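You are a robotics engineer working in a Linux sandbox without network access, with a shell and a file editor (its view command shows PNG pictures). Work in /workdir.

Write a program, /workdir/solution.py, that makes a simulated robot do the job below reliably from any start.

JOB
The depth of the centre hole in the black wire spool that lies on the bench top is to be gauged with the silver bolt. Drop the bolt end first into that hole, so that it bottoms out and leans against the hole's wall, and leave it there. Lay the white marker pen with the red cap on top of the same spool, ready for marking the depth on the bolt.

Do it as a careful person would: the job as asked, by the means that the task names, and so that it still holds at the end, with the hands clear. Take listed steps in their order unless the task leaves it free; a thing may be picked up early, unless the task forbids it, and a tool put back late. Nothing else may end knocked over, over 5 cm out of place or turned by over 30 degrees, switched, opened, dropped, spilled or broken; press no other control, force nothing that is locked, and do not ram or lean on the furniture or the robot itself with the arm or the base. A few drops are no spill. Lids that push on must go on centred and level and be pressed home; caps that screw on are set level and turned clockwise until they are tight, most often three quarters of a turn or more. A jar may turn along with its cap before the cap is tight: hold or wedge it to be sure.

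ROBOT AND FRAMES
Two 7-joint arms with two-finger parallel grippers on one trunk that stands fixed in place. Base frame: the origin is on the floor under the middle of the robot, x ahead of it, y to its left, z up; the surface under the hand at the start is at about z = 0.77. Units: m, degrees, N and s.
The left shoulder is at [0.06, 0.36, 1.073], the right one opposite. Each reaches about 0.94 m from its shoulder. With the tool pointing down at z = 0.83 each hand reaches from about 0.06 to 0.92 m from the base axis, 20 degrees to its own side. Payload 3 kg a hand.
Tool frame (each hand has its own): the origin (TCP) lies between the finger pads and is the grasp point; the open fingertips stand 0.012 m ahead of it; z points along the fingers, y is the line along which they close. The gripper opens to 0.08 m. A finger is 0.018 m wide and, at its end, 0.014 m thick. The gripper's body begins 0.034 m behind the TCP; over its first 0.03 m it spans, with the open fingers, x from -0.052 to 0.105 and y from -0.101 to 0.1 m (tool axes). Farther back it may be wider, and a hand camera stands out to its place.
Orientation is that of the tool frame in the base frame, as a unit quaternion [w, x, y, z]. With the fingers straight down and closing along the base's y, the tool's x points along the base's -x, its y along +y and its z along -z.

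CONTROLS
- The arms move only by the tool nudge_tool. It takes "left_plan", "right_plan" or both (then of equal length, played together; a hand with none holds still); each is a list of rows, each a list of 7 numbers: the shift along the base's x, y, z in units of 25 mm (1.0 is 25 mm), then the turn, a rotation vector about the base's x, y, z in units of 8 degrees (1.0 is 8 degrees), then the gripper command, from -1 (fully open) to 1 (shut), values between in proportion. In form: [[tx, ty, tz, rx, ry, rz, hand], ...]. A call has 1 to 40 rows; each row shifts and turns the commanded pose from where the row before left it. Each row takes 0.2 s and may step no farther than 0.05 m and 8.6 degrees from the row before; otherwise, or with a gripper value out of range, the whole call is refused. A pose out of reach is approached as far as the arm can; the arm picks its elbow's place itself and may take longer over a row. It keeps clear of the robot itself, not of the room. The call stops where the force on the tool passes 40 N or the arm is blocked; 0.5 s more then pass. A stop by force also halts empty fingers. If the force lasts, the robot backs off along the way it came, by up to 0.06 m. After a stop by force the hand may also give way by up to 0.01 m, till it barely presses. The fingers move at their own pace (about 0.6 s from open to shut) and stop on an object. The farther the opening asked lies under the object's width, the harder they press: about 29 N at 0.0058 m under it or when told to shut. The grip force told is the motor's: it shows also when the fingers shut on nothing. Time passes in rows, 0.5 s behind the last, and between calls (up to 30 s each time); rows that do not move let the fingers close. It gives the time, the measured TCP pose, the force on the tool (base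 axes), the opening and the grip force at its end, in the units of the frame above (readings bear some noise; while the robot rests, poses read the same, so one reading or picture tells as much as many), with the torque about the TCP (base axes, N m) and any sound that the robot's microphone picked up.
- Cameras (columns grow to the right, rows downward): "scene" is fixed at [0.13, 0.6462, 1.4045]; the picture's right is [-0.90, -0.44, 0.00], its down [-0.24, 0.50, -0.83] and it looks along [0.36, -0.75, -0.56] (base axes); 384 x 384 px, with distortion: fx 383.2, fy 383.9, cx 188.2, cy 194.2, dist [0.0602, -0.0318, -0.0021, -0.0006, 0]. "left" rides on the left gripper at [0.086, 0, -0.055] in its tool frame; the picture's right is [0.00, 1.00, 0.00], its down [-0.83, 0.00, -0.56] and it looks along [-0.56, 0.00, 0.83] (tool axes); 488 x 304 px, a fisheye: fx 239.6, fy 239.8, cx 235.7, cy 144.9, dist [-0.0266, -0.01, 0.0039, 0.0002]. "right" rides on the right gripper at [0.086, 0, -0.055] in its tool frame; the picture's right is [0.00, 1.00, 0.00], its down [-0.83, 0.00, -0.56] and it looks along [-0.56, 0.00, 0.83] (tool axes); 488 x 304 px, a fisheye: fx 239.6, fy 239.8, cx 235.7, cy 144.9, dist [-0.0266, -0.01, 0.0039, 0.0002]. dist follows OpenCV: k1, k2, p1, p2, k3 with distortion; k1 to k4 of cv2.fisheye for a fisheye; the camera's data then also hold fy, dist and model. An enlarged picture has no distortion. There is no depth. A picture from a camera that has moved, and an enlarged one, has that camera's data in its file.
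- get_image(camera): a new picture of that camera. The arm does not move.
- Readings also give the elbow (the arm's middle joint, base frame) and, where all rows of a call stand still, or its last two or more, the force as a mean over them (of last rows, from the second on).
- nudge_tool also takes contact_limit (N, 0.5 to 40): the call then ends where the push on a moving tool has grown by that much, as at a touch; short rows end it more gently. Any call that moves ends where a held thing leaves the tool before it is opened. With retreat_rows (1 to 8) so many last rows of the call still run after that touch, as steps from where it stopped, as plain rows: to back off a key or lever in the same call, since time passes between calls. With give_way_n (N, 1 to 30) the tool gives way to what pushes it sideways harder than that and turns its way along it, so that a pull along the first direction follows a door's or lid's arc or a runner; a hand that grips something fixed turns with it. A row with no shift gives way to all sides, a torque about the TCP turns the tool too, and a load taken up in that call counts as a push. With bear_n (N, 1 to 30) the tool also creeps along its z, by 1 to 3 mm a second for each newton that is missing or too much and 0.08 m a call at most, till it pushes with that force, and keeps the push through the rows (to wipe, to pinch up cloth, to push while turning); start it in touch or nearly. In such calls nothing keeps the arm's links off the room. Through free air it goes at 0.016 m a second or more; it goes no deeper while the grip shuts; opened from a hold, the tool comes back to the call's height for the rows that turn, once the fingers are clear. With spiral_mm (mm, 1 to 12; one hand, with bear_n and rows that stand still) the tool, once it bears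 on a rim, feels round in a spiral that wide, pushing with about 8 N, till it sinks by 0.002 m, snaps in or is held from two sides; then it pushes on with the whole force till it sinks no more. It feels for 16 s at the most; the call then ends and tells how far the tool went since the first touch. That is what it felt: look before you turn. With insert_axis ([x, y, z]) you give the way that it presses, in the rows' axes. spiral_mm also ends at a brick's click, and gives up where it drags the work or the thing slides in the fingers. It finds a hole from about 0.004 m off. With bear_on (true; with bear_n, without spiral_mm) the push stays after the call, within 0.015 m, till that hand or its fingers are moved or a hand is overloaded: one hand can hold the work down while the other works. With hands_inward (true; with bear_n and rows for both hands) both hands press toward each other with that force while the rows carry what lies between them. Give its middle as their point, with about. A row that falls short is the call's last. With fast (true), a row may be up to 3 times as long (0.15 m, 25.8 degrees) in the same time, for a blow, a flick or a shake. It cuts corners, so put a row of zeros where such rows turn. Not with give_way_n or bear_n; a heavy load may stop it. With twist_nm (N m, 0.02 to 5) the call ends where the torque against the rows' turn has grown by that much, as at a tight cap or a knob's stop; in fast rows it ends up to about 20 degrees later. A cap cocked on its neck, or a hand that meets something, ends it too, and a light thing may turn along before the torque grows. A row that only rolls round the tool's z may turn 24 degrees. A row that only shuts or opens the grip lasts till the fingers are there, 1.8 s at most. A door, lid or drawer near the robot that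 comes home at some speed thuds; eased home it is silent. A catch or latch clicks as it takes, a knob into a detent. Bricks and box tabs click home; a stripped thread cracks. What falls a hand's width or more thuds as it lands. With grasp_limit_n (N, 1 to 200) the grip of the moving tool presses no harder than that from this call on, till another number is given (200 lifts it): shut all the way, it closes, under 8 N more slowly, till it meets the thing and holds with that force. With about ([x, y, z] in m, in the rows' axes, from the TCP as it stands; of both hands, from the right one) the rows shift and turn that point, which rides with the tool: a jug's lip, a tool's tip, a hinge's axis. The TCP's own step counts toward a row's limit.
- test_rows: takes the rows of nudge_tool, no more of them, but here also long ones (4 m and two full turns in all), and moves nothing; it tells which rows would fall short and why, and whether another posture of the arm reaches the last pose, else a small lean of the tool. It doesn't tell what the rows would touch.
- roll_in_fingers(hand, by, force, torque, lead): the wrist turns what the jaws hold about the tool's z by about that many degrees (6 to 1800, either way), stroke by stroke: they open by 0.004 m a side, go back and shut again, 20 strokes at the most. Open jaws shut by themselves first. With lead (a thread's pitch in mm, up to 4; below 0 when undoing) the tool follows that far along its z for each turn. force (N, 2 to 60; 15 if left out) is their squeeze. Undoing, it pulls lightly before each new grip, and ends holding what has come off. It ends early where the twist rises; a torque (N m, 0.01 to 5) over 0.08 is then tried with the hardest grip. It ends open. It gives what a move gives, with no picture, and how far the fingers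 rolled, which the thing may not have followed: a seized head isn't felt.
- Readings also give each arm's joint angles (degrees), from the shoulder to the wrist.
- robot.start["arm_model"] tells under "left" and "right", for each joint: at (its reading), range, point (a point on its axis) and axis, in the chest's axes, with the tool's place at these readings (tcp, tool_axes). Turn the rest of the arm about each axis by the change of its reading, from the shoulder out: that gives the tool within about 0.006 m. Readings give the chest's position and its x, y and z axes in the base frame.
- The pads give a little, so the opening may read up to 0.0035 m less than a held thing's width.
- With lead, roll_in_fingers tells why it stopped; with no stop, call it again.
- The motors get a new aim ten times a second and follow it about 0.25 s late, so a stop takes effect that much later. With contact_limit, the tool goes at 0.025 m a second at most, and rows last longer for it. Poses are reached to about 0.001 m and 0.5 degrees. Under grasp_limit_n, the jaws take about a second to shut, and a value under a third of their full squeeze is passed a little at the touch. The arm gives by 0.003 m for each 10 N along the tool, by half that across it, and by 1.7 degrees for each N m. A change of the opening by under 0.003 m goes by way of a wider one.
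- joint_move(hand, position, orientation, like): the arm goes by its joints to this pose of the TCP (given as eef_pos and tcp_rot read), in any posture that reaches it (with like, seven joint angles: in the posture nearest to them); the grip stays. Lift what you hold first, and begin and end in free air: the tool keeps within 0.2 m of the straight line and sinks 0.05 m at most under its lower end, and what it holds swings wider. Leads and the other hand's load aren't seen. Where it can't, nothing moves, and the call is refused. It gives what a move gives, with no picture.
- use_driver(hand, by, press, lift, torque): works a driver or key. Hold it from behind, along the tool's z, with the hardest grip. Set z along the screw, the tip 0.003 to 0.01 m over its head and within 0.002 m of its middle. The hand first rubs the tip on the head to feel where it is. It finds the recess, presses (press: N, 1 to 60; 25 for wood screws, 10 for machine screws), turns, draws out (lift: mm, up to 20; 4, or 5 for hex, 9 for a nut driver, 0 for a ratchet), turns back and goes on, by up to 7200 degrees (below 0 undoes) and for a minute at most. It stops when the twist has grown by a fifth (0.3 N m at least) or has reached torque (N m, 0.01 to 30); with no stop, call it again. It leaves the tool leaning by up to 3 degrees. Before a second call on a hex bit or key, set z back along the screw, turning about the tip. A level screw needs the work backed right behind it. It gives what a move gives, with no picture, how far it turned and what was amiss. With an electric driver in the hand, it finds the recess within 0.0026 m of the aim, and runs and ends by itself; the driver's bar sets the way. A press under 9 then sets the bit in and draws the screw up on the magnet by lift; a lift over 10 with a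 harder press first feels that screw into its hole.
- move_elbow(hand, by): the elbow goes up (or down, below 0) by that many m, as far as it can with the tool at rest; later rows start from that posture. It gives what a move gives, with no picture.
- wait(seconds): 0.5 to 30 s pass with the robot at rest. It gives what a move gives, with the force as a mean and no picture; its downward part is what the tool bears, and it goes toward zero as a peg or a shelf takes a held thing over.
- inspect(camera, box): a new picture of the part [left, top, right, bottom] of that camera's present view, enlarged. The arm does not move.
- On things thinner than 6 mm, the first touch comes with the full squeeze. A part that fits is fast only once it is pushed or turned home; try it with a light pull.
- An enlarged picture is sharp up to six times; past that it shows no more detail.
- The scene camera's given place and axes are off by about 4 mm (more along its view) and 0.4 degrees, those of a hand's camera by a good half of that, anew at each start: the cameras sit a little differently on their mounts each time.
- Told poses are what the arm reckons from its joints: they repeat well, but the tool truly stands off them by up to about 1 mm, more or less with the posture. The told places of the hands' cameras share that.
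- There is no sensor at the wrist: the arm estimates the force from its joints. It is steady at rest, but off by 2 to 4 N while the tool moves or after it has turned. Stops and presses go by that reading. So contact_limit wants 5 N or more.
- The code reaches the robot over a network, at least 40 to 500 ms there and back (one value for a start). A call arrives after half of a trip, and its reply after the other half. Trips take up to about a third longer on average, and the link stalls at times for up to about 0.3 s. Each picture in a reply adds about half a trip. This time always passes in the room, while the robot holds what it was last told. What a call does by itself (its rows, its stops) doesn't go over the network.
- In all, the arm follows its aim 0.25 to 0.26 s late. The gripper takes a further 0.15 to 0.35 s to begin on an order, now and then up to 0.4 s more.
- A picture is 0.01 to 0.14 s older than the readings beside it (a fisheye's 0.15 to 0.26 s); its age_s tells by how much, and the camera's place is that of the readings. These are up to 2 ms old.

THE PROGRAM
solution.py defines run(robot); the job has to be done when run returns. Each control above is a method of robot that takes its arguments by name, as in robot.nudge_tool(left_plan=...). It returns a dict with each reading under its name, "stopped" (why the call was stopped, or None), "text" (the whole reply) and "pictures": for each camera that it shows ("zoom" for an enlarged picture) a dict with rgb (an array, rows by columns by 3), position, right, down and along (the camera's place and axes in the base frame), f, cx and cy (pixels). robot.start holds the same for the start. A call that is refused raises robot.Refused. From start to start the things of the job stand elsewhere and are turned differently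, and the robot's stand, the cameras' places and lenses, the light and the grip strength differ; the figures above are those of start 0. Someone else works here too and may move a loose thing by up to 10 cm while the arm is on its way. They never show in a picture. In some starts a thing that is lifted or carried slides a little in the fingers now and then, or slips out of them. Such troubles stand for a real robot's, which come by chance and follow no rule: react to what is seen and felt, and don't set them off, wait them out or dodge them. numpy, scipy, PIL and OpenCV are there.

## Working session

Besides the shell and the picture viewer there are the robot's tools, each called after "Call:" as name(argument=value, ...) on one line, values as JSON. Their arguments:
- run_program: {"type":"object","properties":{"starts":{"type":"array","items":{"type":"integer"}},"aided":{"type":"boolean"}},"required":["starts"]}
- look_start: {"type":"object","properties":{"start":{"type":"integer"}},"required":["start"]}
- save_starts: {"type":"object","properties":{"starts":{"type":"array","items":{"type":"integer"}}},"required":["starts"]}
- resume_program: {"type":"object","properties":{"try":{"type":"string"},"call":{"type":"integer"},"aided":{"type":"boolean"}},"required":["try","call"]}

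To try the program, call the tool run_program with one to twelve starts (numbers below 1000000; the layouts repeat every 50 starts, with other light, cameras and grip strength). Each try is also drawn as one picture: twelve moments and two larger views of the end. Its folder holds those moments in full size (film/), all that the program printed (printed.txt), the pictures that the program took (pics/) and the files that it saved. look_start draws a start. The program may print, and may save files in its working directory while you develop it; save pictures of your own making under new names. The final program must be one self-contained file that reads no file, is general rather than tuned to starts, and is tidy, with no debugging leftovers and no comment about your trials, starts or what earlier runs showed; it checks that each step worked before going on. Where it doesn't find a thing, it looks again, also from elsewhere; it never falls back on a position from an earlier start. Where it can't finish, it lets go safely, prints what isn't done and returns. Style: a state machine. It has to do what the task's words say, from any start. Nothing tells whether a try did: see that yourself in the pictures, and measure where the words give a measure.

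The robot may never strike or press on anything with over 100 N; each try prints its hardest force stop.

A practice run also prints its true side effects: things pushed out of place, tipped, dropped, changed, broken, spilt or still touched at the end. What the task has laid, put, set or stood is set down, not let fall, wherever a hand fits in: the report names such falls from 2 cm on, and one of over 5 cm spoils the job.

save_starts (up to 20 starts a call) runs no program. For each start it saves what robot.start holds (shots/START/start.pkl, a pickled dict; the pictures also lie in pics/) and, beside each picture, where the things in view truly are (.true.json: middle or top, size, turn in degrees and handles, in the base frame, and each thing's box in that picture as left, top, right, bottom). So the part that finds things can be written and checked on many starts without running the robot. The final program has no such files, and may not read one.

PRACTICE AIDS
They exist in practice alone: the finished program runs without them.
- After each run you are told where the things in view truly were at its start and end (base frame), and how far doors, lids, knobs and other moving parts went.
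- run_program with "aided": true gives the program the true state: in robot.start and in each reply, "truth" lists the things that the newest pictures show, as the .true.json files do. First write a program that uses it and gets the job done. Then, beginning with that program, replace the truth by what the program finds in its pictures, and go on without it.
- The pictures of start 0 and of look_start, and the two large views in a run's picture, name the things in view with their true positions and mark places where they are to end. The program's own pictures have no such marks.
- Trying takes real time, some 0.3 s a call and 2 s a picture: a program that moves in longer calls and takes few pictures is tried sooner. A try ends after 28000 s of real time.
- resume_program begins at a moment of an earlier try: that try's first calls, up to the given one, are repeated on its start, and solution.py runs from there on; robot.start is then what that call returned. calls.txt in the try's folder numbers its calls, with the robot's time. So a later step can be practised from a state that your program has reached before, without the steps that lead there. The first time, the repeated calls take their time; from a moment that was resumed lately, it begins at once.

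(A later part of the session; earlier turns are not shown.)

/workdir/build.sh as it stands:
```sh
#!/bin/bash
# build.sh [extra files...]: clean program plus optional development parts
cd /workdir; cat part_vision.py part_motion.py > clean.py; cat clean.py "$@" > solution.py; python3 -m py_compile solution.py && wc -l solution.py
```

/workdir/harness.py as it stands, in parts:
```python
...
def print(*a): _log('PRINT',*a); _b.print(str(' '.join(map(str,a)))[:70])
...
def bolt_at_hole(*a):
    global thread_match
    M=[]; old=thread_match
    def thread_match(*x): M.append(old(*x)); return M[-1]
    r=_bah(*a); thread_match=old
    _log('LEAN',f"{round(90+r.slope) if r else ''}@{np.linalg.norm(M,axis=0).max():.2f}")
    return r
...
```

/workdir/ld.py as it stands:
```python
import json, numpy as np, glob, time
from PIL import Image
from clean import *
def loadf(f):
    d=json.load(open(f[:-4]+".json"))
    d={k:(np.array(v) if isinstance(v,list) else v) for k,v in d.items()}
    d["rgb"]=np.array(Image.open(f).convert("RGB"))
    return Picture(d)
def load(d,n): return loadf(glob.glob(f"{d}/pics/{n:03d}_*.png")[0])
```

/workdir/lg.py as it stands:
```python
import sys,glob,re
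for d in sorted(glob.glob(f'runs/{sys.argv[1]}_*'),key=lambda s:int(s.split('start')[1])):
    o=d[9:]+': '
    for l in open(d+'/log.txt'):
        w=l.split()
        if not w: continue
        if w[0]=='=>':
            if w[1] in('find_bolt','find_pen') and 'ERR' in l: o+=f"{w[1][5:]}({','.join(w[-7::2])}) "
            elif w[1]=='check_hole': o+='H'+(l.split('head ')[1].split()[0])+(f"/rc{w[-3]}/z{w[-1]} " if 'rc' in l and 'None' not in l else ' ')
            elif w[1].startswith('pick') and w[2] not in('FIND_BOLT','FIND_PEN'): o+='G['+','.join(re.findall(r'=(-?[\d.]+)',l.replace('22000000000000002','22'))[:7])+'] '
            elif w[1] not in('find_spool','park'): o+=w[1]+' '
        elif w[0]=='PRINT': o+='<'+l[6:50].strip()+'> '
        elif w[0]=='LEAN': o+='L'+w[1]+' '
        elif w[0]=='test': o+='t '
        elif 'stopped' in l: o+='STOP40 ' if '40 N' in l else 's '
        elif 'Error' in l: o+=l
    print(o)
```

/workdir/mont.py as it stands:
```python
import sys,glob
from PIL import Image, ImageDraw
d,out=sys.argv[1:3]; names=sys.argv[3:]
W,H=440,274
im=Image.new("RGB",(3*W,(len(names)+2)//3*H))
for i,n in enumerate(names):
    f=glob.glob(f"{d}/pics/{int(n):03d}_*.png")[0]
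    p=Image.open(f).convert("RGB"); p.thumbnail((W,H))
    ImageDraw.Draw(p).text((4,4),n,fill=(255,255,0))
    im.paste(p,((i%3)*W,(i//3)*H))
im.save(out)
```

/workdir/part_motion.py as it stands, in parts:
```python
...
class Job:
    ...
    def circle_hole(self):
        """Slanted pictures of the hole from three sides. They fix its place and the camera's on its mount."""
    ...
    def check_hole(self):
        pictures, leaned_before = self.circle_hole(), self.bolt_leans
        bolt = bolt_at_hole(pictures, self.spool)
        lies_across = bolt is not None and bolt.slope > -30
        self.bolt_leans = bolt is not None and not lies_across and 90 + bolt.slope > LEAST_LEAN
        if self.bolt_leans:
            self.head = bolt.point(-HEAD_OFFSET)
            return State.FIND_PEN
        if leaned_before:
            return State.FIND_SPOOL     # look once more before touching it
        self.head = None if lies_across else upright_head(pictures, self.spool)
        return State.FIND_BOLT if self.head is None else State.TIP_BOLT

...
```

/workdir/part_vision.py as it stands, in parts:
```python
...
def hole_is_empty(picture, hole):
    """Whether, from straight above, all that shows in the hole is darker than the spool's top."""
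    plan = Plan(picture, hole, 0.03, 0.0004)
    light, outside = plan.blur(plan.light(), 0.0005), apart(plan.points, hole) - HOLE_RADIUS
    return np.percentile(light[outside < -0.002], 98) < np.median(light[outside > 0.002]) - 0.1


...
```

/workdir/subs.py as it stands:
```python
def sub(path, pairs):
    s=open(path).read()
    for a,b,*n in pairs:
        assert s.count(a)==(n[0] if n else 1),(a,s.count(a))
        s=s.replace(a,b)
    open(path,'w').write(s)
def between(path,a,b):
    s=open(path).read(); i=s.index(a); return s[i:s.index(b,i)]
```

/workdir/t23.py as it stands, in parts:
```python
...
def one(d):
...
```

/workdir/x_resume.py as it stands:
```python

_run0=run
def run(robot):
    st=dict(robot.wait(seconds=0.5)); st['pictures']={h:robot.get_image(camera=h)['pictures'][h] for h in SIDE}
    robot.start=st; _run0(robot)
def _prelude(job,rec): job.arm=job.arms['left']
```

Call:
run_program(starts=[2,7,8,9,14,47], aided=true)

```text
start 2: the program ran to its end; ended at 328 s after 159 calls; force stops 0; side effects: none; picture: runs/029_start2/film.png
truly, at the start (base frame, m): bolt middle [0.495, 0.348, 0.779], turned 92.0 degrees; welding wire spool middle [0.53, 0.05, 0.797], turned -90.0 degrees; marker pen middle [0.529, -0.137, 0.779], turned 63.0 degrees; abrasive sponge middle [0.665, -0.22, 0.786]; torch trigger middle [0.757, -0.133, 0.788], slid to -0.0 (shut 0.0, open 0.005); welding torch middle [0.761, -0.101, 0.788], turned -145.0 degrees; aluminium test plate middle [0.73, 0.275, 0.773], turned -92.0 degrees; gas nozzle middle [0.75, 0.062, 0.788], turned -145.0 degrees; pliers middle [0.672, 0.509, 0.778], turned -94.0 degrees; wire brush middle [0.775, 0.5, 0.79], turned -86.0 degrees
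truly, at the end (base frame, m): bolt middle [0.524, 0.044, 0.799], turned 74.0 degrees; welding wire spool middle [0.53, 0.05, 0.797], turned -90.0 degrees; marker pen middle [0.568, 0.026, 0.834], turned 60.0 degrees; pliers middle [0.672, 0.509, 0.778], turned -94.0 degrees
truly, parts that move: torch trigger slides from 0 (shut) to 5 (open) mm: -0 at the start, -0 to -0 on the way, -0 at the end; front push clamp lever turns from 0 (shut) to 72 (open) degrees: -0 at the start, -0 to -0 on the way, -0 at the end; front push clamp link turns from 0 (shut) to 36 (open) degrees: -0 at the start, -0 to -0 on the way, -0 at the end; arc switch turns from 0 (shut) to 60 (open) degrees: 0 at the start, 0 to 0 on the way, 0 at the end; front push clamp plunger slides from 0 (shut) to 35 (open) mm: 0.7 at the start, 0.7 to 0.7 on the way, 0.7 at the end
KIND spool_head
PLACED [0.5, 0.101, 0.853]
Done: the bolt leans in the hole and the pen lies on the spool.

start 7: the program ran to its end; ended at 488 s after 216 calls; force stops 0; side effects: none; picture: runs/029_start7/film.png
truly, at the start (base frame, m): bolt middle [0.58, 0.248, 0.779], turned 122.0 degrees; welding wire spool middle [0.41, 0.032, 0.797], turned 86.0 degrees; marker pen middle [0.428, -0.269, 0.779], turned -26.0 degrees; abrasive sponge middle [0.615, -0.27, 0.786]; aluminium test plate middle [0.68, 0.225, 0.773], turned -92.0 degrees; torch trigger middle [0.707, -0.183, 0.788], slid to -0.0 (shut 0.0, open 0.005); welding torch middle [0.711, -0.151, 0.788], turned -145.0 degrees; front push clamp lever middle [0.927, 0.093, 0.969], turned to -0.0 degrees (shut 0.0, open 72.0); wire brush middle [0.725, 0.45, 0.79], turned -86.0 degrees; rusty steel flat bar middle [0.8, 0.315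, 0.772], turned -90.0 degrees; front push clamp link middle [0.939, 0.093, 0.938], turned to -0.0 degrees (shut 0.0, open 36.0); gas nozzle middle [0.7, 0.012, 0.788], turned -145.0 degrees; pliers middle [0.622, 0.46, 0.778], turned -94.0 degrees
truly, at the end (base frame, m): bolt middle [0.409, 0.023, 0.798], turned 101.0 degrees; welding wire spool middle [0.41, 0.032, 0.797], turned 86.0 degrees; marker pen middle [0.409, 0.073, 0.834], turned 0.0 degrees; pliers middle [0.622, 0.46, 0.778], turned -94.0 degrees; abrasive sponge middle [0.615, -0.27, 0.786]; arc switch middle [0.688, 0.635, 0.832], turned to 0.0 degrees (shut 0.0, open 60.0)
truly, parts that move: torch trigger slides from 0 (shut) to 5 (open) mm: -0 at the start, -0 to -0 on the way, -0 at the end; front push clamp lever turns from 0 (shut) to 72 (open) degrees: -0 at the start, -0 to -0 on the way, -0 at the end; front push clamp link turns from 0 (shut) to 36 (open) degrees: -0 at the start, -0 to -0 on the way, -0 at the end; arc switch turns from 0 (shut) to 60 (open) degrees: 0 at the start, 0 to 0 on the way, 0 at the end
KIND spool_edge
The bolt has moved.
PLACED [0.559, 0.173, 0.779]
drop_bolt: the held thing slipped out
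Done: the bolt leans in the hole and the pen lies on the spool.

start 8: the program ran to its end; ended at 339 s after 167 calls; force stops 0; side effects: none; picture: runs/029_start8/film.png
truly, at the start (base frame, m): bolt middle [0.477, 0.295, 0.779], turned -90.0 degrees; welding wire spool middle [0.53, 0.0, 0.797], turned -90.0 degrees; marker pen middle [0.509, -0.19, 0.779], turned -143.0 degrees; pliers middle [0.672, 0.459, 0.778], turned -94.0 degrees; abrasive sponge middle [0.665, -0.27, 0.786]; wire brush middle [0.775, 0.45, 0.79], turned -86.0 degrees; aluminium test plate middle [0.73, 0.225, 0.773], turned -92.0 degrees; torch trigger middle [0.757, -0.183, 0.788], slid to -0.0 (shut 0.0, open 0.005); welding torch middle [0.761, -0.151, 0.788], turned -145.0 degrees; arc switch middle [0.738, 0.635, 0.832], turned to 0.0 degrees (shut 0.0, open 60.0); rusty steel flat bar middle [0.85, 0.315, 0.772], turned -90.0 degrees
truly, at the end (base frame, m): bolt middle [0.535, -0.005, 0.799], turned 96.0 degrees; welding wire spool middle [0.53, 0.0, 0.797], turned -90.0 degrees; marker pen middle [0.5, 0.032, 0.834], turned -135.0 degrees; pliers middle [0.672, 0.459, 0.778], turned -94.0 degrees
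truly, parts that move: torch trigger slides from 0 (shut) to 5 (open) mm: -0 at the start, -0 to -0 on the way, -0 at the end; arc switch turns from 0 (shut) to 60 (open) degrees: 0 at the start, 0 to 0 on the way, 0 at the end; front push clamp lever turns from 0 (shut) to 72 (open) degrees: -0 at the start, -0 to -0 on the way, -0 at the end; work lamp switch turns from 0 (shut) to 60 (open) degrees: 60 at the start, 60 to 60 on the way, 60 at the end; front push clamp link turns from 0 (shut) to 36 (open) degrees: -0 at the start, -0 to -0 on the way, -0 at the end
KIND bench_up
The bolt has moved.
PLACED [0.531, 0.28, 0.799]
Done: the bolt leans in the hole and the pen lies on the spool.

start 9: the program ran to its end; ended at 425 s after 209 calls; force stops 0; side effects: none; picture: runs/029_start9/film.png
truly, at the start (base frame, m): bolt middle [0.589, 0.243, 0.779], turned 0.0 degrees; welding wire spool middle [0.45, 0.045, 0.797], turned -2.0 degrees; marker pen middle [0.521, -0.206, 0.779], turned 126.0 degrees; abrasive sponge middle [0.665, -0.27, 0.786]; torch trigger middle [0.757, -0.183, 0.788], slid to -0.0 (shut 0.0, open 0.005); welding torch middle [0.761, -0.151, 0.788], turned -145.0 degrees; aluminium test plate middle [0.73, 0.225, 0.773], turned -92.0 degrees; gas nozzle middle [0.75, 0.012, 0.788], turned -145.0 degrees; pliers middle [0.672, 0.459, 0.778], turned -94.0 degrees; wire brush middle [0.775, 0.45, 0.79], turned -86.0 degrees
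truly, at the end (base frame, m): bolt middle [0.444, 0.042, 0.799], turned 23.0 degrees; welding wire spool middle [0.45, 0.045, 0.797], turned -2.0 degrees; marker pen middle [0.489, 0.066, 0.834], turned 120.0 degrees; pliers middle [0.672, 0.459, 0.778], turned -94.0 degrees
truly, parts that move: torch trigger slides from 0 (shut) to 5 (open) mm: -0 at the start, -0 to -0 on the way, -0 at the end; front push clamp lever turns from 0 (shut) to 72 (open) degrees: -0 at the start, -0 to -0 on the way, -0 at the end; front push clamp link turns from 0 (shut) to 36 (open) degrees: -0 at the start, -0 to -0 on the way, -0 at the end; arc switch turns from 0 (shut) to 60 (open) degrees: 0 at the start, 0 to 0 on the way, 0 at the end; work lamp switch turns from 0 (shut) to 60 (open) degrees: 60 at the start, 60 to 60 on the way, 60 at the end
KIND bench_head
PLACED [0.407, 0.291, 0.798]
drop_bolt: the held thing slipped out
drop_bolt: the held thing slipped out
Done: the bolt leans in the hole and the pen lies on the spool.

start 14: the program ran to its end; ended at 337 s after 167 calls; force stops 0; side effects: none; picture: runs/029_start14/film.png
truly, at the start (base frame, m): bolt middle [0.523, 0.202, 0.779], turned 17.0 degrees; welding wire spool middle [0.48, -0.05, 0.797], turned -90.0 degrees; marker pen middle [0.435, -0.34, 0.779], turned -8.0 degrees; abrasive sponge middle [0.615, -0.32, 0.786]; torch trigger middle [0.707, -0.233, 0.788], slid to -0.0 (shut 0.0, open 0.005); aluminium test plate middle [0.68, 0.175, 0.773], turned -92.0 degrees; welding torch middle [0.711, -0.201, 0.788], turned -145.0 degrees; pliers middle [0.622, 0.409, 0.778], turned -94.0 degrees; wire brush middle [0.725, 0.4, 0.79], turned -86.0 degrees
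truly, at the end (base frame, m): bolt middle [0.477, -0.056, 0.799], turned 50.0 degrees; welding wire spool middle [0.48, -0.05, 0.797], turned -90.0 degrees; marker pen middle [0.48, -0.009, 0.834], turned 0.0 degrees; pliers middle [0.622, 0.409, 0.778], turned -94.0 degrees; abrasive sponge middle [0.615, -0.32, 0.786]; arc switch middle [0.688, 0.585, 0.832], turned to 0.0 degrees (shut 0.0, open 60.0)
truly, parts that move: torch trigger slides from 0 (shut) to 5 (open) mm: -0 at the start, -0 to -0 on the way, -0 at the end; arc switch turns from 0 (shut) to 60 (open) degrees: 0 at the start, 0 to 0 on the way, 0 at the end; front push clamp link turns from 0 (shut) to 36 (open) degrees: -0 at the start, -0 to -0 on the way, -0 at the end; front push clamp plunger slides from 0 (shut) to 35 (open) mm: 0.7 at the start, 0.7 to 0.7 on the way, 0.7 at the end
KIND foot_up
PLACED [0.48, 0.075, 0.799]
Done: the bolt leans in the hole and the pen lies on the spool.

start 47: the program ran to its end; ended at 376 s after 172 calls; force stops 0; side effects: none; picture: runs/029_start47/film.png
truly, at the start (base frame, m): bolt middle [0.439, 0.268, 0.779], turned -130.0 degrees; welding wire spool middle [0.405, 0.017, 0.797], turned 4.0 degrees; marker pen middle [0.408, -0.164, 0.779], turned -8.0 degrees; abrasive sponge middle [0.615, -0.27, 0.786]; torch trigger middle [0.707, -0.183, 0.788], slid to -0.0 (shut 0.0, open 0.005); welding torch middle [0.711, -0.151, 0.788], turned -145.0 degrees; aluminium test plate middle [0.68, 0.225, 0.773], turned -92.0 degrees; pliers middle [0.622, 0.459, 0.778], turned -94.0 degrees; wire brush middle [0.725, 0.45, 0.79], turned -86.0 degrees; gas nozzle middle [0.7, 0.012, 0.788], turned -145.0 degrees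; rusty steel flat bar middle [0.8, 0.315, 0.772], turned -90.0 degrees
truly, at the end (base frame, m): bolt middle [0.406, 0.01, 0.799], turned 85.0 degrees; welding wire spool middle [0.405, 0.017, 0.797], turned 4.0 degrees; marker pen middle [0.405, -0.027, 0.834], turned 0.0 degrees; pliers middle [0.622, 0.459, 0.778], turned -94.0 degrees; abrasive sponge middle [0.615, -0.27, 0.786]; arc switch middle [0.688, 0.635, 0.832], turned to 0.0 degrees (shut 0.0, open 60.0)
truly, parts that move: torch trigger slides from 0 (shut) to 5 (open) mm: -0 at the start, -0 to -0 on the way, -0 at the end; arc switch turns from 0 (shut) to 60 (open) degrees: 0 at the start, 0 to 0 on the way, 0 at the end; work lamp switch turns from 0 (shut) to 60 (open) degrees: 60 at the start, 60 to 60 on the way, 60 at the end
KIND spool_head2
PLACED [0.369, 0.002, 0.853]
Done: the bolt leans in the hole and the pen lies on the spool.
```

```bash
cd /workdir && python3 lg.py 029 | sed 's/:.*PLACED//' | cut -c1-420
```

```text
start2 L@0.19 HNone bolt(-2.8,1.8,0.5,62.0) G[-0.012,0.009,0,-30,0.0,140,0] free_bolt t bolt(0.3,2.2,3.0,3.0) G[-0.022,0.018,180,28,0.0,0.0,0.0] drop_bolt L19@0.48 H17.5/rc8.5/z0.799 pen(2.7,0.7,0.0,-0.5) G[0,0.017,0,0,0,0.0,0.0] lay_pen L17@0.45 H16.8/rc8.5/z0.799 pen(3.0,0.8,0.0,-0.3) <Done: the bolt leans in the hole and the pen> 
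start7 L@0.20 HNone bolt(0.6,1.3,0.0,1.0) G[0.0,0.057,90,0,0.0,0,0.0] free_bolt bolt(0.2,0.1,0.0,1.0) G[-0.022,0.018,180,28,0.0,0.0,0.0] s <drop_bolt: the held thing slipped out> drop_bolt recover L@0.26 HNone bolt(-1.2,-0.9,4.0,-1.0) G[-0.022,0.018,0,-15,0.0,0.0,0.0] drop_bolt L16@0.54 H8.7/rc9.1/z0.798 pen(0.4,-0.1,0.0,-0.6) G[0,0.017,0,0,0,0.0,0.0] lay_pen L21@0.45 H16.1/rc9.1/z0.798 pen(-0.1,0.1,0.0,-0.0) <Done: 
start8 L@0.21 HNone bolt(-1.9,-1.1,-0.5,75.0) G[-0.012,0.009,0,-30,0.0,300,0] s free_bolt bolt(-1.4,-0.7,0.0,2.0) G[-0.022,0.018,0,-15,0.0,0.0,0.0] drop_bolt L17@0.56 H9.9/rc7.1/z0.799 pen(2.4,1.3,0.0,-0.0) G[0,0.017,180,0,0,0.0,0.0] lay_pen L23@0.53 H14.2/rc7.1/z0.799 pen(2.6,1.3,0.0,-0.2) <Done: the bolt leans in the hole and the pen> 
start9 L@0.21 HNone bolt(-1.5,-0.9,0.5,43.0) G[-0.012,0.009,0,-30,0.0,300,0] free_bolt bolt(0.6,2.0,0.0,1.0) G[-0.022,0.018,180,28,0.0,0.0,0.0] s <drop_bolt: the held thing slipped out> drop_bolt recover L@0.20 HNone bolt(-0.3,0.2,0.0,2.0) G[-0.022,0.018,0,-15,0.0,0.0,0.0] s <drop_bolt: the held thing slipped out> drop_bolt recover L@0.21 HNone bolt(0.5,0.8,0.0,1.0) G[-0.022,0.018,0,-15,0.0,0.0,0.0] drop_bolt L16@0.4
start14 t t L@0.19 HNone [h123.7,s-2] bolt(-1.7,0.4,-0.5,-44.0) G[-0.012,0.009,0,-30,0.0,60,0] s free_bolt bolt(0.5,0.5,0.0,0.0) G[-0.022,0.018,0,-15,0.0,0.0,0.0] drop_bolt t t L23@0.48 H18.4/rc6.7/z0.799 pen(1.1,0.6,0.0,-0.3) G[0,0.017,0,0,0,0.0,0.0] lay_pen L15@0.43 H16.3/rc6.7/z0.799 pen(0.5,1.2,0.0,-0.6) <Done: the bolt leans in the hole and the pen> 
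start47 L32@0.35 H20.6/rc39.0/z0.853 pen(0.7,1.3,0.0,-0.8) G[0,0.017,0,0,5,0.0,0.0] lay_pen L@0.21 H20.2/rc39.0/z0.853 L@0.20 HNone bolt(-1.9,1.8,0.5,83.0) G[-0.012,0.009,0,-30,0.0,260,0] free_bolt bolt(-0.0,0.1,0.0,0.0) G[-0.022,0.018,180,28,0.0,0.0,0.0] drop_bolt L21@0.56 H22.2/rc7.1/z0.799 pen(1.6,1.8,0.0,-0.4) <Done: the bolt leans in the hole and the pen> 
```

```bash
cd /workdir && python3 - <<'E'
from subs import *
sub('part_motion.py',[('''        pictures, leaned_before = self.circle_hole(), self.bolt_leans
        bolt = bolt_at_hole(pictures, self.spool)
''','''        empty = hole_is_empty(self.spool_view, self.spool)      # slanted views may show a bolt beside it
        pictures, leaned_before = self.circle_hole(), self.bolt_leans
        bolt = None if empty else bolt_at_hole(pictures, self.spool)
''')])
E
./build.sh harness.py x_resume.py; python3 lg.py 029 | grep start7 | sed 's/PLACED.*//' | cut -c1-330; sed -n 26,42p runs/029_start47/calls.txt | tr '\n' ';'; python3 - <<'E'
import pickle,numpy as np,cv2
R=pickle.load(open('t23.pk','rb'))
s=np.arange(-75,76)*.0004; r=np.hypot(*np.meshgrid(s,s))
for x in R:
    if x[2] is not None and x[2]>=60:
        l=cv2.GaussianBlur(np.log(x[4].astype(np.float32).mean(-1)+10),(0,0),1.25); print(x[:3],round(float(np.percentile(l[r<.024],98)-np.median(l[r>.028])),2))
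E
```

```text
1142 solution.py
start7: L@0.19 HNone bolt(0.8,0.7,0.0,1.0) <The bolt has moved.> pick_bolt bolt(0.7,1.2,0.0,1.0) G[-0.022,0.018,0,-30,0.0,0.0,0.0] bolt(0.7,1.3,0.0,2.0) G[-0.022,0.018,0,-30,0.0,0.0,0.0] bolt(1.1,1.3,0.0,1.0) G[-0.022,0.018,0,-30,0.0,0.0,0.0] bolt(0.7,0.9,0.0,1.0) G[-0.022,0.018,0,-30,0.0,0.0,0.0] bolt(1.0,1.4,0.0,2.0) G[-0.022,
26 55.2 s test_rows;27 62.5 s nudge_tool;28 71.2 s nudge_tool;29 73.2 s nudge_tool;30 74.6 s nudge_tool;31 76.3 s nudge_tool;32 78.4 s nudge_tool;33 78.6 s test_rows;34 84.0 s nudge_tool;35 84.2 s get_image;36 84.5 s test_rows;37 86.4 s nudge_tool;38 86.6 s get_image;39 87.2 s test_rows;40 89.3 s nudge_tool;41 89.5 s inspect;42 92.6 s nudge_tool;('015_start40', '112', 90) 1.17
('027_start14228', '104', 90) 0.58
```

Call:
resume_program(try="025_start14228", call=47, aided=true)

```text
start 14228: the program ran to its end; ended at 1208 s after 476 calls; force stops 0; side effects: none; picture: runs/030_start14228/film.png
truly, at the start (base frame, m): bolt middle [0.467, 0.081, 0.779], turned 7.0 degrees; welding wire spool middle [0.53, -0.05, 0.797], turned -90.0 degrees; marker pen middle [0.492, -0.307, 0.779], turned -168.0 degrees; abrasive sponge middle [0.665, -0.32, 0.786]; aluminium test plate middle [0.73, 0.175, 0.773], turned -92.0 degrees; torch trigger middle [0.757, -0.233, 0.788], slid to -0.0 (shut 0.0, open 0.005); welding torch middle [0.761, -0.201, 0.788], turned -145.0 degrees; gas nozzle middle [0.75, -0.038, 0.788], turned -145.0 degrees; pliers middle [0.672, 0.41, 0.778], turned -94.0 degrees; wire brush middle [0.775, 0.4, 0.79], turned -86.0 degrees
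truly, at the end (base frame, m): bolt middle [0.52, -0.052, 0.798], turned -31.0 degrees; welding wire spool middle [0.53, -0.05, 0.797], turned -90.0 degrees; marker pen middle [0.492, -0.307, 0.779], turned -168.0 degrees; pliers middle [0.672, 0.41, 0.778], turned -94.0 degrees; abrasive sponge middle [0.665, -0.32, 0.786]
truly, parts that move: torch trigger slides from 0 (shut) to 5 (open) mm: -0 at the start, -0 to -0 on the way, -0 at the end
pick_bolt: the grasp missed
pick_bolt: the grasp missed
pick_bolt: the grasp missed
drop_bolt: the held thing slipped out
Not done: the bolt is not seen to lean in the hole.
Not done: the pen is not seen to lie on the spool.
```

```bash
cd /workdir && python3 lg.py 030 | cut -c1-900; f() { sed -E 's/ F (\[[^]]*\]) \[[^]]*\]/ \1/; s/mark.*//' | cut -c1-210; }; grep -m1 -A9 "STATE pick_bolt" runs/030_start14228/log.txt | f;  grep -A9 "STATE drop_bolt" runs/030_start14228/log.txt | f | grep -v -E "pic|STATE|=>" | head -14; echo; grep -m1 -A3 "prelude" runs/029_start7/log.txt | f; ls runs/030_start14228/pics | grep png | tail -8 | tr '\n' ' '
```

```text
start14228: HNone bolt(-3.5,-0.2,-0.5,-80.0) <pick_bolt: the grasp missed> G[-0.012,0.009,0,-30,0.0,240,0] recover HNone bolt(-2.8,-1.9,-0.5,-80.0) <pick_bolt: the grasp missed> G[-0.012,0.009,0,-30,0.0,120,0] recover HNone bolt(-2.5,-1.9,-0.5,-80.0) <pick_bolt: the grasp missed> G[-0.012,0.009,0,-30,0.0,140,0] recover HNone bolt(-2.7,-0.9,-0.5,-89.0) G[-0.012,0.009,0,-30,0.0,100,0] s free_bolt bolt(-1.7,1.6,0.0,2.0) G[-0.022,0.018,0,-15,0.0,0.0,0.0] s <drop_bolt: the held thing slipped out> drop_bolt recover L5@0.30 H11.3/rc10.2/z0.798 s tip_bolt L5@0.32 H11.4/rc10.2/z0.798 s tip_bolt L5@0.31 H11.3/rc10.2/z0.798 s tip_bolt L8@0.33 H11.4/rc10.2/z0.798 s tip_bolt L8@0.32 H11.2/rc10.2/z0.798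 s tip_bolt L5@0.31 H11.3/rc10.2/z0.798 s tip_bolt L5@0.33 H11.3/rc10.2/z0.798 s tip_bolt L5@0.31 H11.3/rc10.2/z0.798 s tip_bolt L8@0.32 H11.2/rc10.2/z0.798 s tip_bolt L8@0.32 H11.3/rc10.2/z0.798 s tip_
STATE pick_bolt
  mv 138.0 l 15  [0.5459, -0.0257, 0.9009] w 0.0325 [2.4, -0.8, 0.2]  | bolt[0.55, -0.016, 0.854]y80.0t86 
  mv 139.2 l 3 feel [0.5458, -0.0262, 0.8997] w 0.0325 [0.0, 0.1, -0.4]  | bolt[0.55, -0.016, 0.854]y80.0t86 
  mv 146.3 l 32 feel [0.546, -0.0265, 0.8697] w 0.0325 [-1.3, 0.6, 1.5]  | bolt[0.55, -0.016, 0.854]y80.0t86 
  mv 147.9 l 3  [0.546, -0.0265, 0.8698] w 0.0158 [-1.0, 0.4, 2.0]  | bolt[0.55, -0.017, 0.854]y90.0t86 
PRINT pick_bolt: the grasp missed
=> pick_bolt RECOVER Grip(along=-0.012, width=0.009, turn=0, pitch=-30, roll=0.0, skew=240, back=0, slack=0.024, cost=0.0)
STATE recover
  mv 149.3 l 3  [0.546, -0.0265, 0.8698] w 0.0329 [-1.0, 0.4, 1.4]  | bolt[0.55, -0.016, 0.854]y80.0t86 
=> recover FIND_SPOOL 
  mv 459.4 r 40  [0.5526, -0.0461, 0.8933] w 0.0 [-1.5, 0.7, 0.3] stopped in row 22 (right hand): the held thing left the tool; the commanded pose is now th | bolt[0.52, -0.052, 0.798]y-35.0t94 
PRINT drop_bolt: the held thing slipped out
  mv 461.3 r 3  [0.5521, -0.046, 0.8938] w 0.0319 [-1.5, 0.6, -0.1]  | bolt[0.52, -0.052, 0.798]y-32.0t94 
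  mv 465.1 r 11  [0.584, -0.0509, 1.0229] w 0.08 [-3.0, 1.4, 1.8]  | bolt[0.52, -0.052, 0.798]y-32.0t94 

547_zoom.png 549_zoom.png 551_zoom.png 562_right.png 565_zoom.png 567_zoom.png 569_zoom.png 571_zoom.png 
```

```bash
cd /workdir && f() { sed -E 's/ F (\[[^]]*\]) \[[^]]*\]/ \1/; s/mark.*//' | cut -c1-180; }; grep -B6 -m1 "STATE drop_bolt" runs/030_start14228/log.txt | f;  grep -m1 -A6 "STATE tip_bolt" runs/030_start14228/log.txt | f; echo; grep -m2 -A5 "=> pick_bolt" runs/029_start7/log.txt | f | tail -6; grep -h -B1 "=> pick_bolt.*-0.012" runs/029_*/log.txt | grep mv | f; python3 mont.py runs/030_start14228 o.png 565 567 569 571; python3 -c "
from PIL import Image
im=Image.new('RGB',(1200,300))
for i,n in enumerate((565,567,569,571)): im.paste(Image.open(f'runs/030_start14228/pics/{n}_zoom.png').convert('RGB').resize((300,300)),(i*300,0))
im.save('o.png')"
```

```text
  mv 444.2 r 29  [0.559, 0.009, 0.8745] w 0.0322 [1.6, -1.5, -0.8]  | bolt[0.533, 0.011, 0.834]y178.0t0 
  mv 445.4 r 3 feel [0.5584, 0.0099, 0.8707] w 0.0322 [0.8, 0.6, 0.4]  | bolt[0.533, 0.011, 0.834]y178.0t0 
  pic 48 right
  mv 452.7 r 32 feel [0.5584, 0.0097, 0.8412] w 0.0322 [-2.3, -0.2, 0.7]  | bolt[0.533, 0.011, 0.834]y178.0t0 
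  mv 454.3 r 3  [0.5584, 0.0097, 0.8412] w 0.018 [-1.9, 0.2, 0.3]  | bolt[0.533, 0.01, 0.834]y178.0t0 
=> pick_bolt DROP_BOLT Grip(along=-0.022000000000000002, width=0.018, turn=0, pitch=-15, roll=0.0, skew=0.0, back=0.0, slack=0.014, cost=0)
STATE drop_bolt
STATE tip_bolt
  mv 489.6 r 30  [0.4874, -0.0522, 0.8738] w 0.0 [-3.4, 2.5, 1.8]  | bolt[0.52, -0.052, 0.798]y-32.0t94 
  mv 490.9 r 3 feel [0.4873, -0.0535, 0.8671] w 0.0 [1.1, -1.0, -0.2]  | bolt[0.52, -0.052, 0.798]y-32.0t94 
  mv 498.1 r 39 feel [0.4866, -0.0537, 0.837] w 0.0 [-0.2, 0.6, 0.9] stopped in row 33 (right hand): the force on the tool changed by as much as was asked; the | bolt[0.52, -0.052,
  mv 499.4 r 3  [0.4868, -0.0539, 0.8383] w 0.0 [-0.3, 0.9, -0.2]  | bolt[0.52, -0.052, 0.798]y-32.0t94 
  mv 506.2 r 31 feel [0.5161, -0.0509, 0.8381] w 0.0 [-1.4, -1.0, 0.5]  | bolt[0.526, -0.051, 0.799]y1.0t100 
=> tip_bolt FIND_SPOOL 

=> pick_bolt SHOVE Grip(along=-0.022000000000000002, width=0.018, turn=0, pitch=-30, roll=0.0, skew=0.0, back=0.0, slack=0.014, cost=0.0)
  mv 76.3 l 3  [0.606, 0.1767, 0.892] w 0.032 [2.1, -0.1, -0.1]  | bolt[0.559, 0.173, 0.779]y122.0t0 
STATE find_bolt
  mv 80.3 l 9  [0.6119, 0.1727, 1.0233] w 0.0801 [1.3, 0.5, 0.5]  | bolt[0.559, 0.173, 0.779]y122.0t0 
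  pic 11 left
  mv 85.6 l 9  [0.6069, 0.1762, 0.8919] w 0.0801 [2.3, -0.5, -0.5]  | bolt[0.559, 0.173, 0.779]y122.0t0 
  mv 167.6 l 3  [0.4818, 0.0808, 0.815] w 0.008 [-0.7, 0.3, 0.3]  | bolt[0.477, 0.071, 0.8]y57.0t77 
  mv 163.4 r 3  [0.4945, 0.1091, 0.8702] w 0.0086 [1.4, 1.0, 0.6]  | bolt[0.501, 0.102, 0.853]y-66.0t95 
  mv 267.0 l 3  [0.3692, -0.003, 0.8686] w 0.0085 [-1.3, -1.4, 0.0]  | bolt[0.371, 0.002, 0.853]y-82.0t94 
  mv 152.8 l 3  [0.5331, 0.2746, 0.8145] w 0.0083 [0.3, 1.2, -3.0]  | bolt[0.529, 0.281, 0.8]y-63.0t75 
  mv 133.0 l 3  [0.41, 0.2847, 0.8146] w 0.0087 [-0.3, -1.3, 0.4]  | bolt[0.407, 0.291, 0.798]y-41.0t94 
```

View /workdir/o.png

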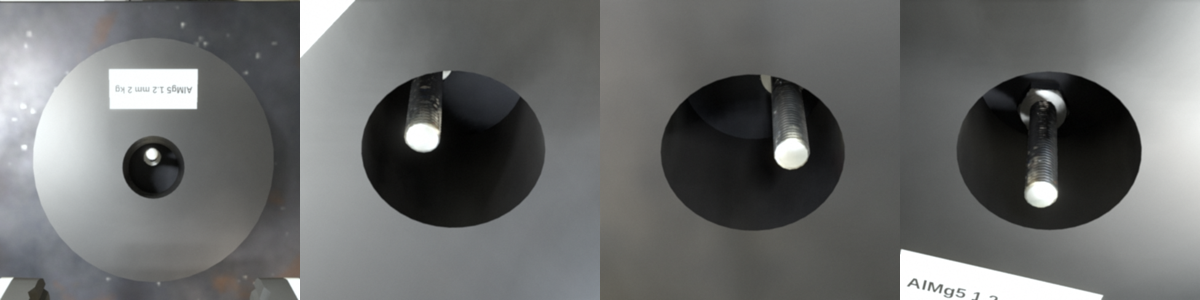

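```bash
cd /workdir && python3 - <<'E'
import pickle,numpy as np,cv2
from scipy import ndimage
import t23
R=pickle.load(open('t23.pk','rb'))
if not any(x[0].startswith('030') for x in R):
    R+=t23.one('runs/030_start14228'); pickle.dump(R,open('t23.pk','wb'))
s=np.arange(-75,76)*.0004; r=np.hypot(*np.meshgrid(s,s))
def kind(x):
    if x[0]=='028_start47' and x[1]=='054': return 'empty'
    if x[0][:3]=='030' and x[3][0]>1.5 or x[0]=='028_start47' and x[3][0]>1.5: return 'down'
    if x[2] is None: return 'up' if x[3][2]>1.4 else 'empty'
    return 'across' if x[2]>60 else 'steep' if x[2]>36 else 'lean'
for drop in (9,.7,.5):
  D={}
  for x in R:
    l=cv2.GaussianBlur(np.log(x[4].astype(np.float32).mean(-1)+10),(0,0),1.25); ins=r<.025
    sh=(l>max(np.median(l[r>.028])-.1,l[ins].max()-drop))&ins
    D.setdefault(kind(x),[]).append(2*ndimage.distance_transform_edt(sh).max()*.4)
  print(drop)
  for k,v in D.items(): v=np.sort(v).round(1); print('  ',k,len(v),v[:4],v[-4:])
E
```

```text
9
   empty 228 [0. 0. 0. 0.] [2.9 2.9 2.9 3.2]
   up 5 [17.5 17.7 17.8 17.9] [17.7 17.8 17.9 18. ]
   steep 8 [4.  4.7 5.4 5.4] [6.4 6.9 7.2 7.4]
   lean 242 [14.  14.4 14.5 14.9] [19.2 19.2 20.2 20.3]
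   across 2 [6.4 9.6] [6.4 9.6]
   down 17 [10.  10.  10.1 10.1] [10.4 10.4 12.  13.2]
0.7
   empty 228 [0. 0. 0. 0.] [2.9 2.9 2.9 3.2]
   up 5 [16.9 17.  17.2 17.2] [17.  17.2 17.2 17.8]
   steep 8 [2.9 3.2 4.7 4.9] [5.1 5.7 7.2 7.2]
   lean 242 [12.5 13.  13.1 13.8] [17.5 17.6 17.7 17.8]
   across 2 [5.8 7.9] [5.8 7.9]
   down 17 [8.2 9.6 9.6 9.6] [10.  10.  10.1 10.2]
0.5
   empty 228 [0. 0. 0. 0.] [2.9 2.9 2.9 3.2]
   up 5 [16.5 16.6 16.8 17. ] [16.6 16.8 17.  17.3]
   steep 8 [1.8 2.9 3.6 4. ] [4.3 4.9 5.6 6.2]
   lean 242 [ 3.2  4.9  7.4 10.2] [16.8 16.8 17.  17. ]
   across 2 [5.6 6.6] [5.6 6.6]
   down 17 [6.1 8.9 8.9 9.1] [9.4 9.4 9.4 9.6]
```

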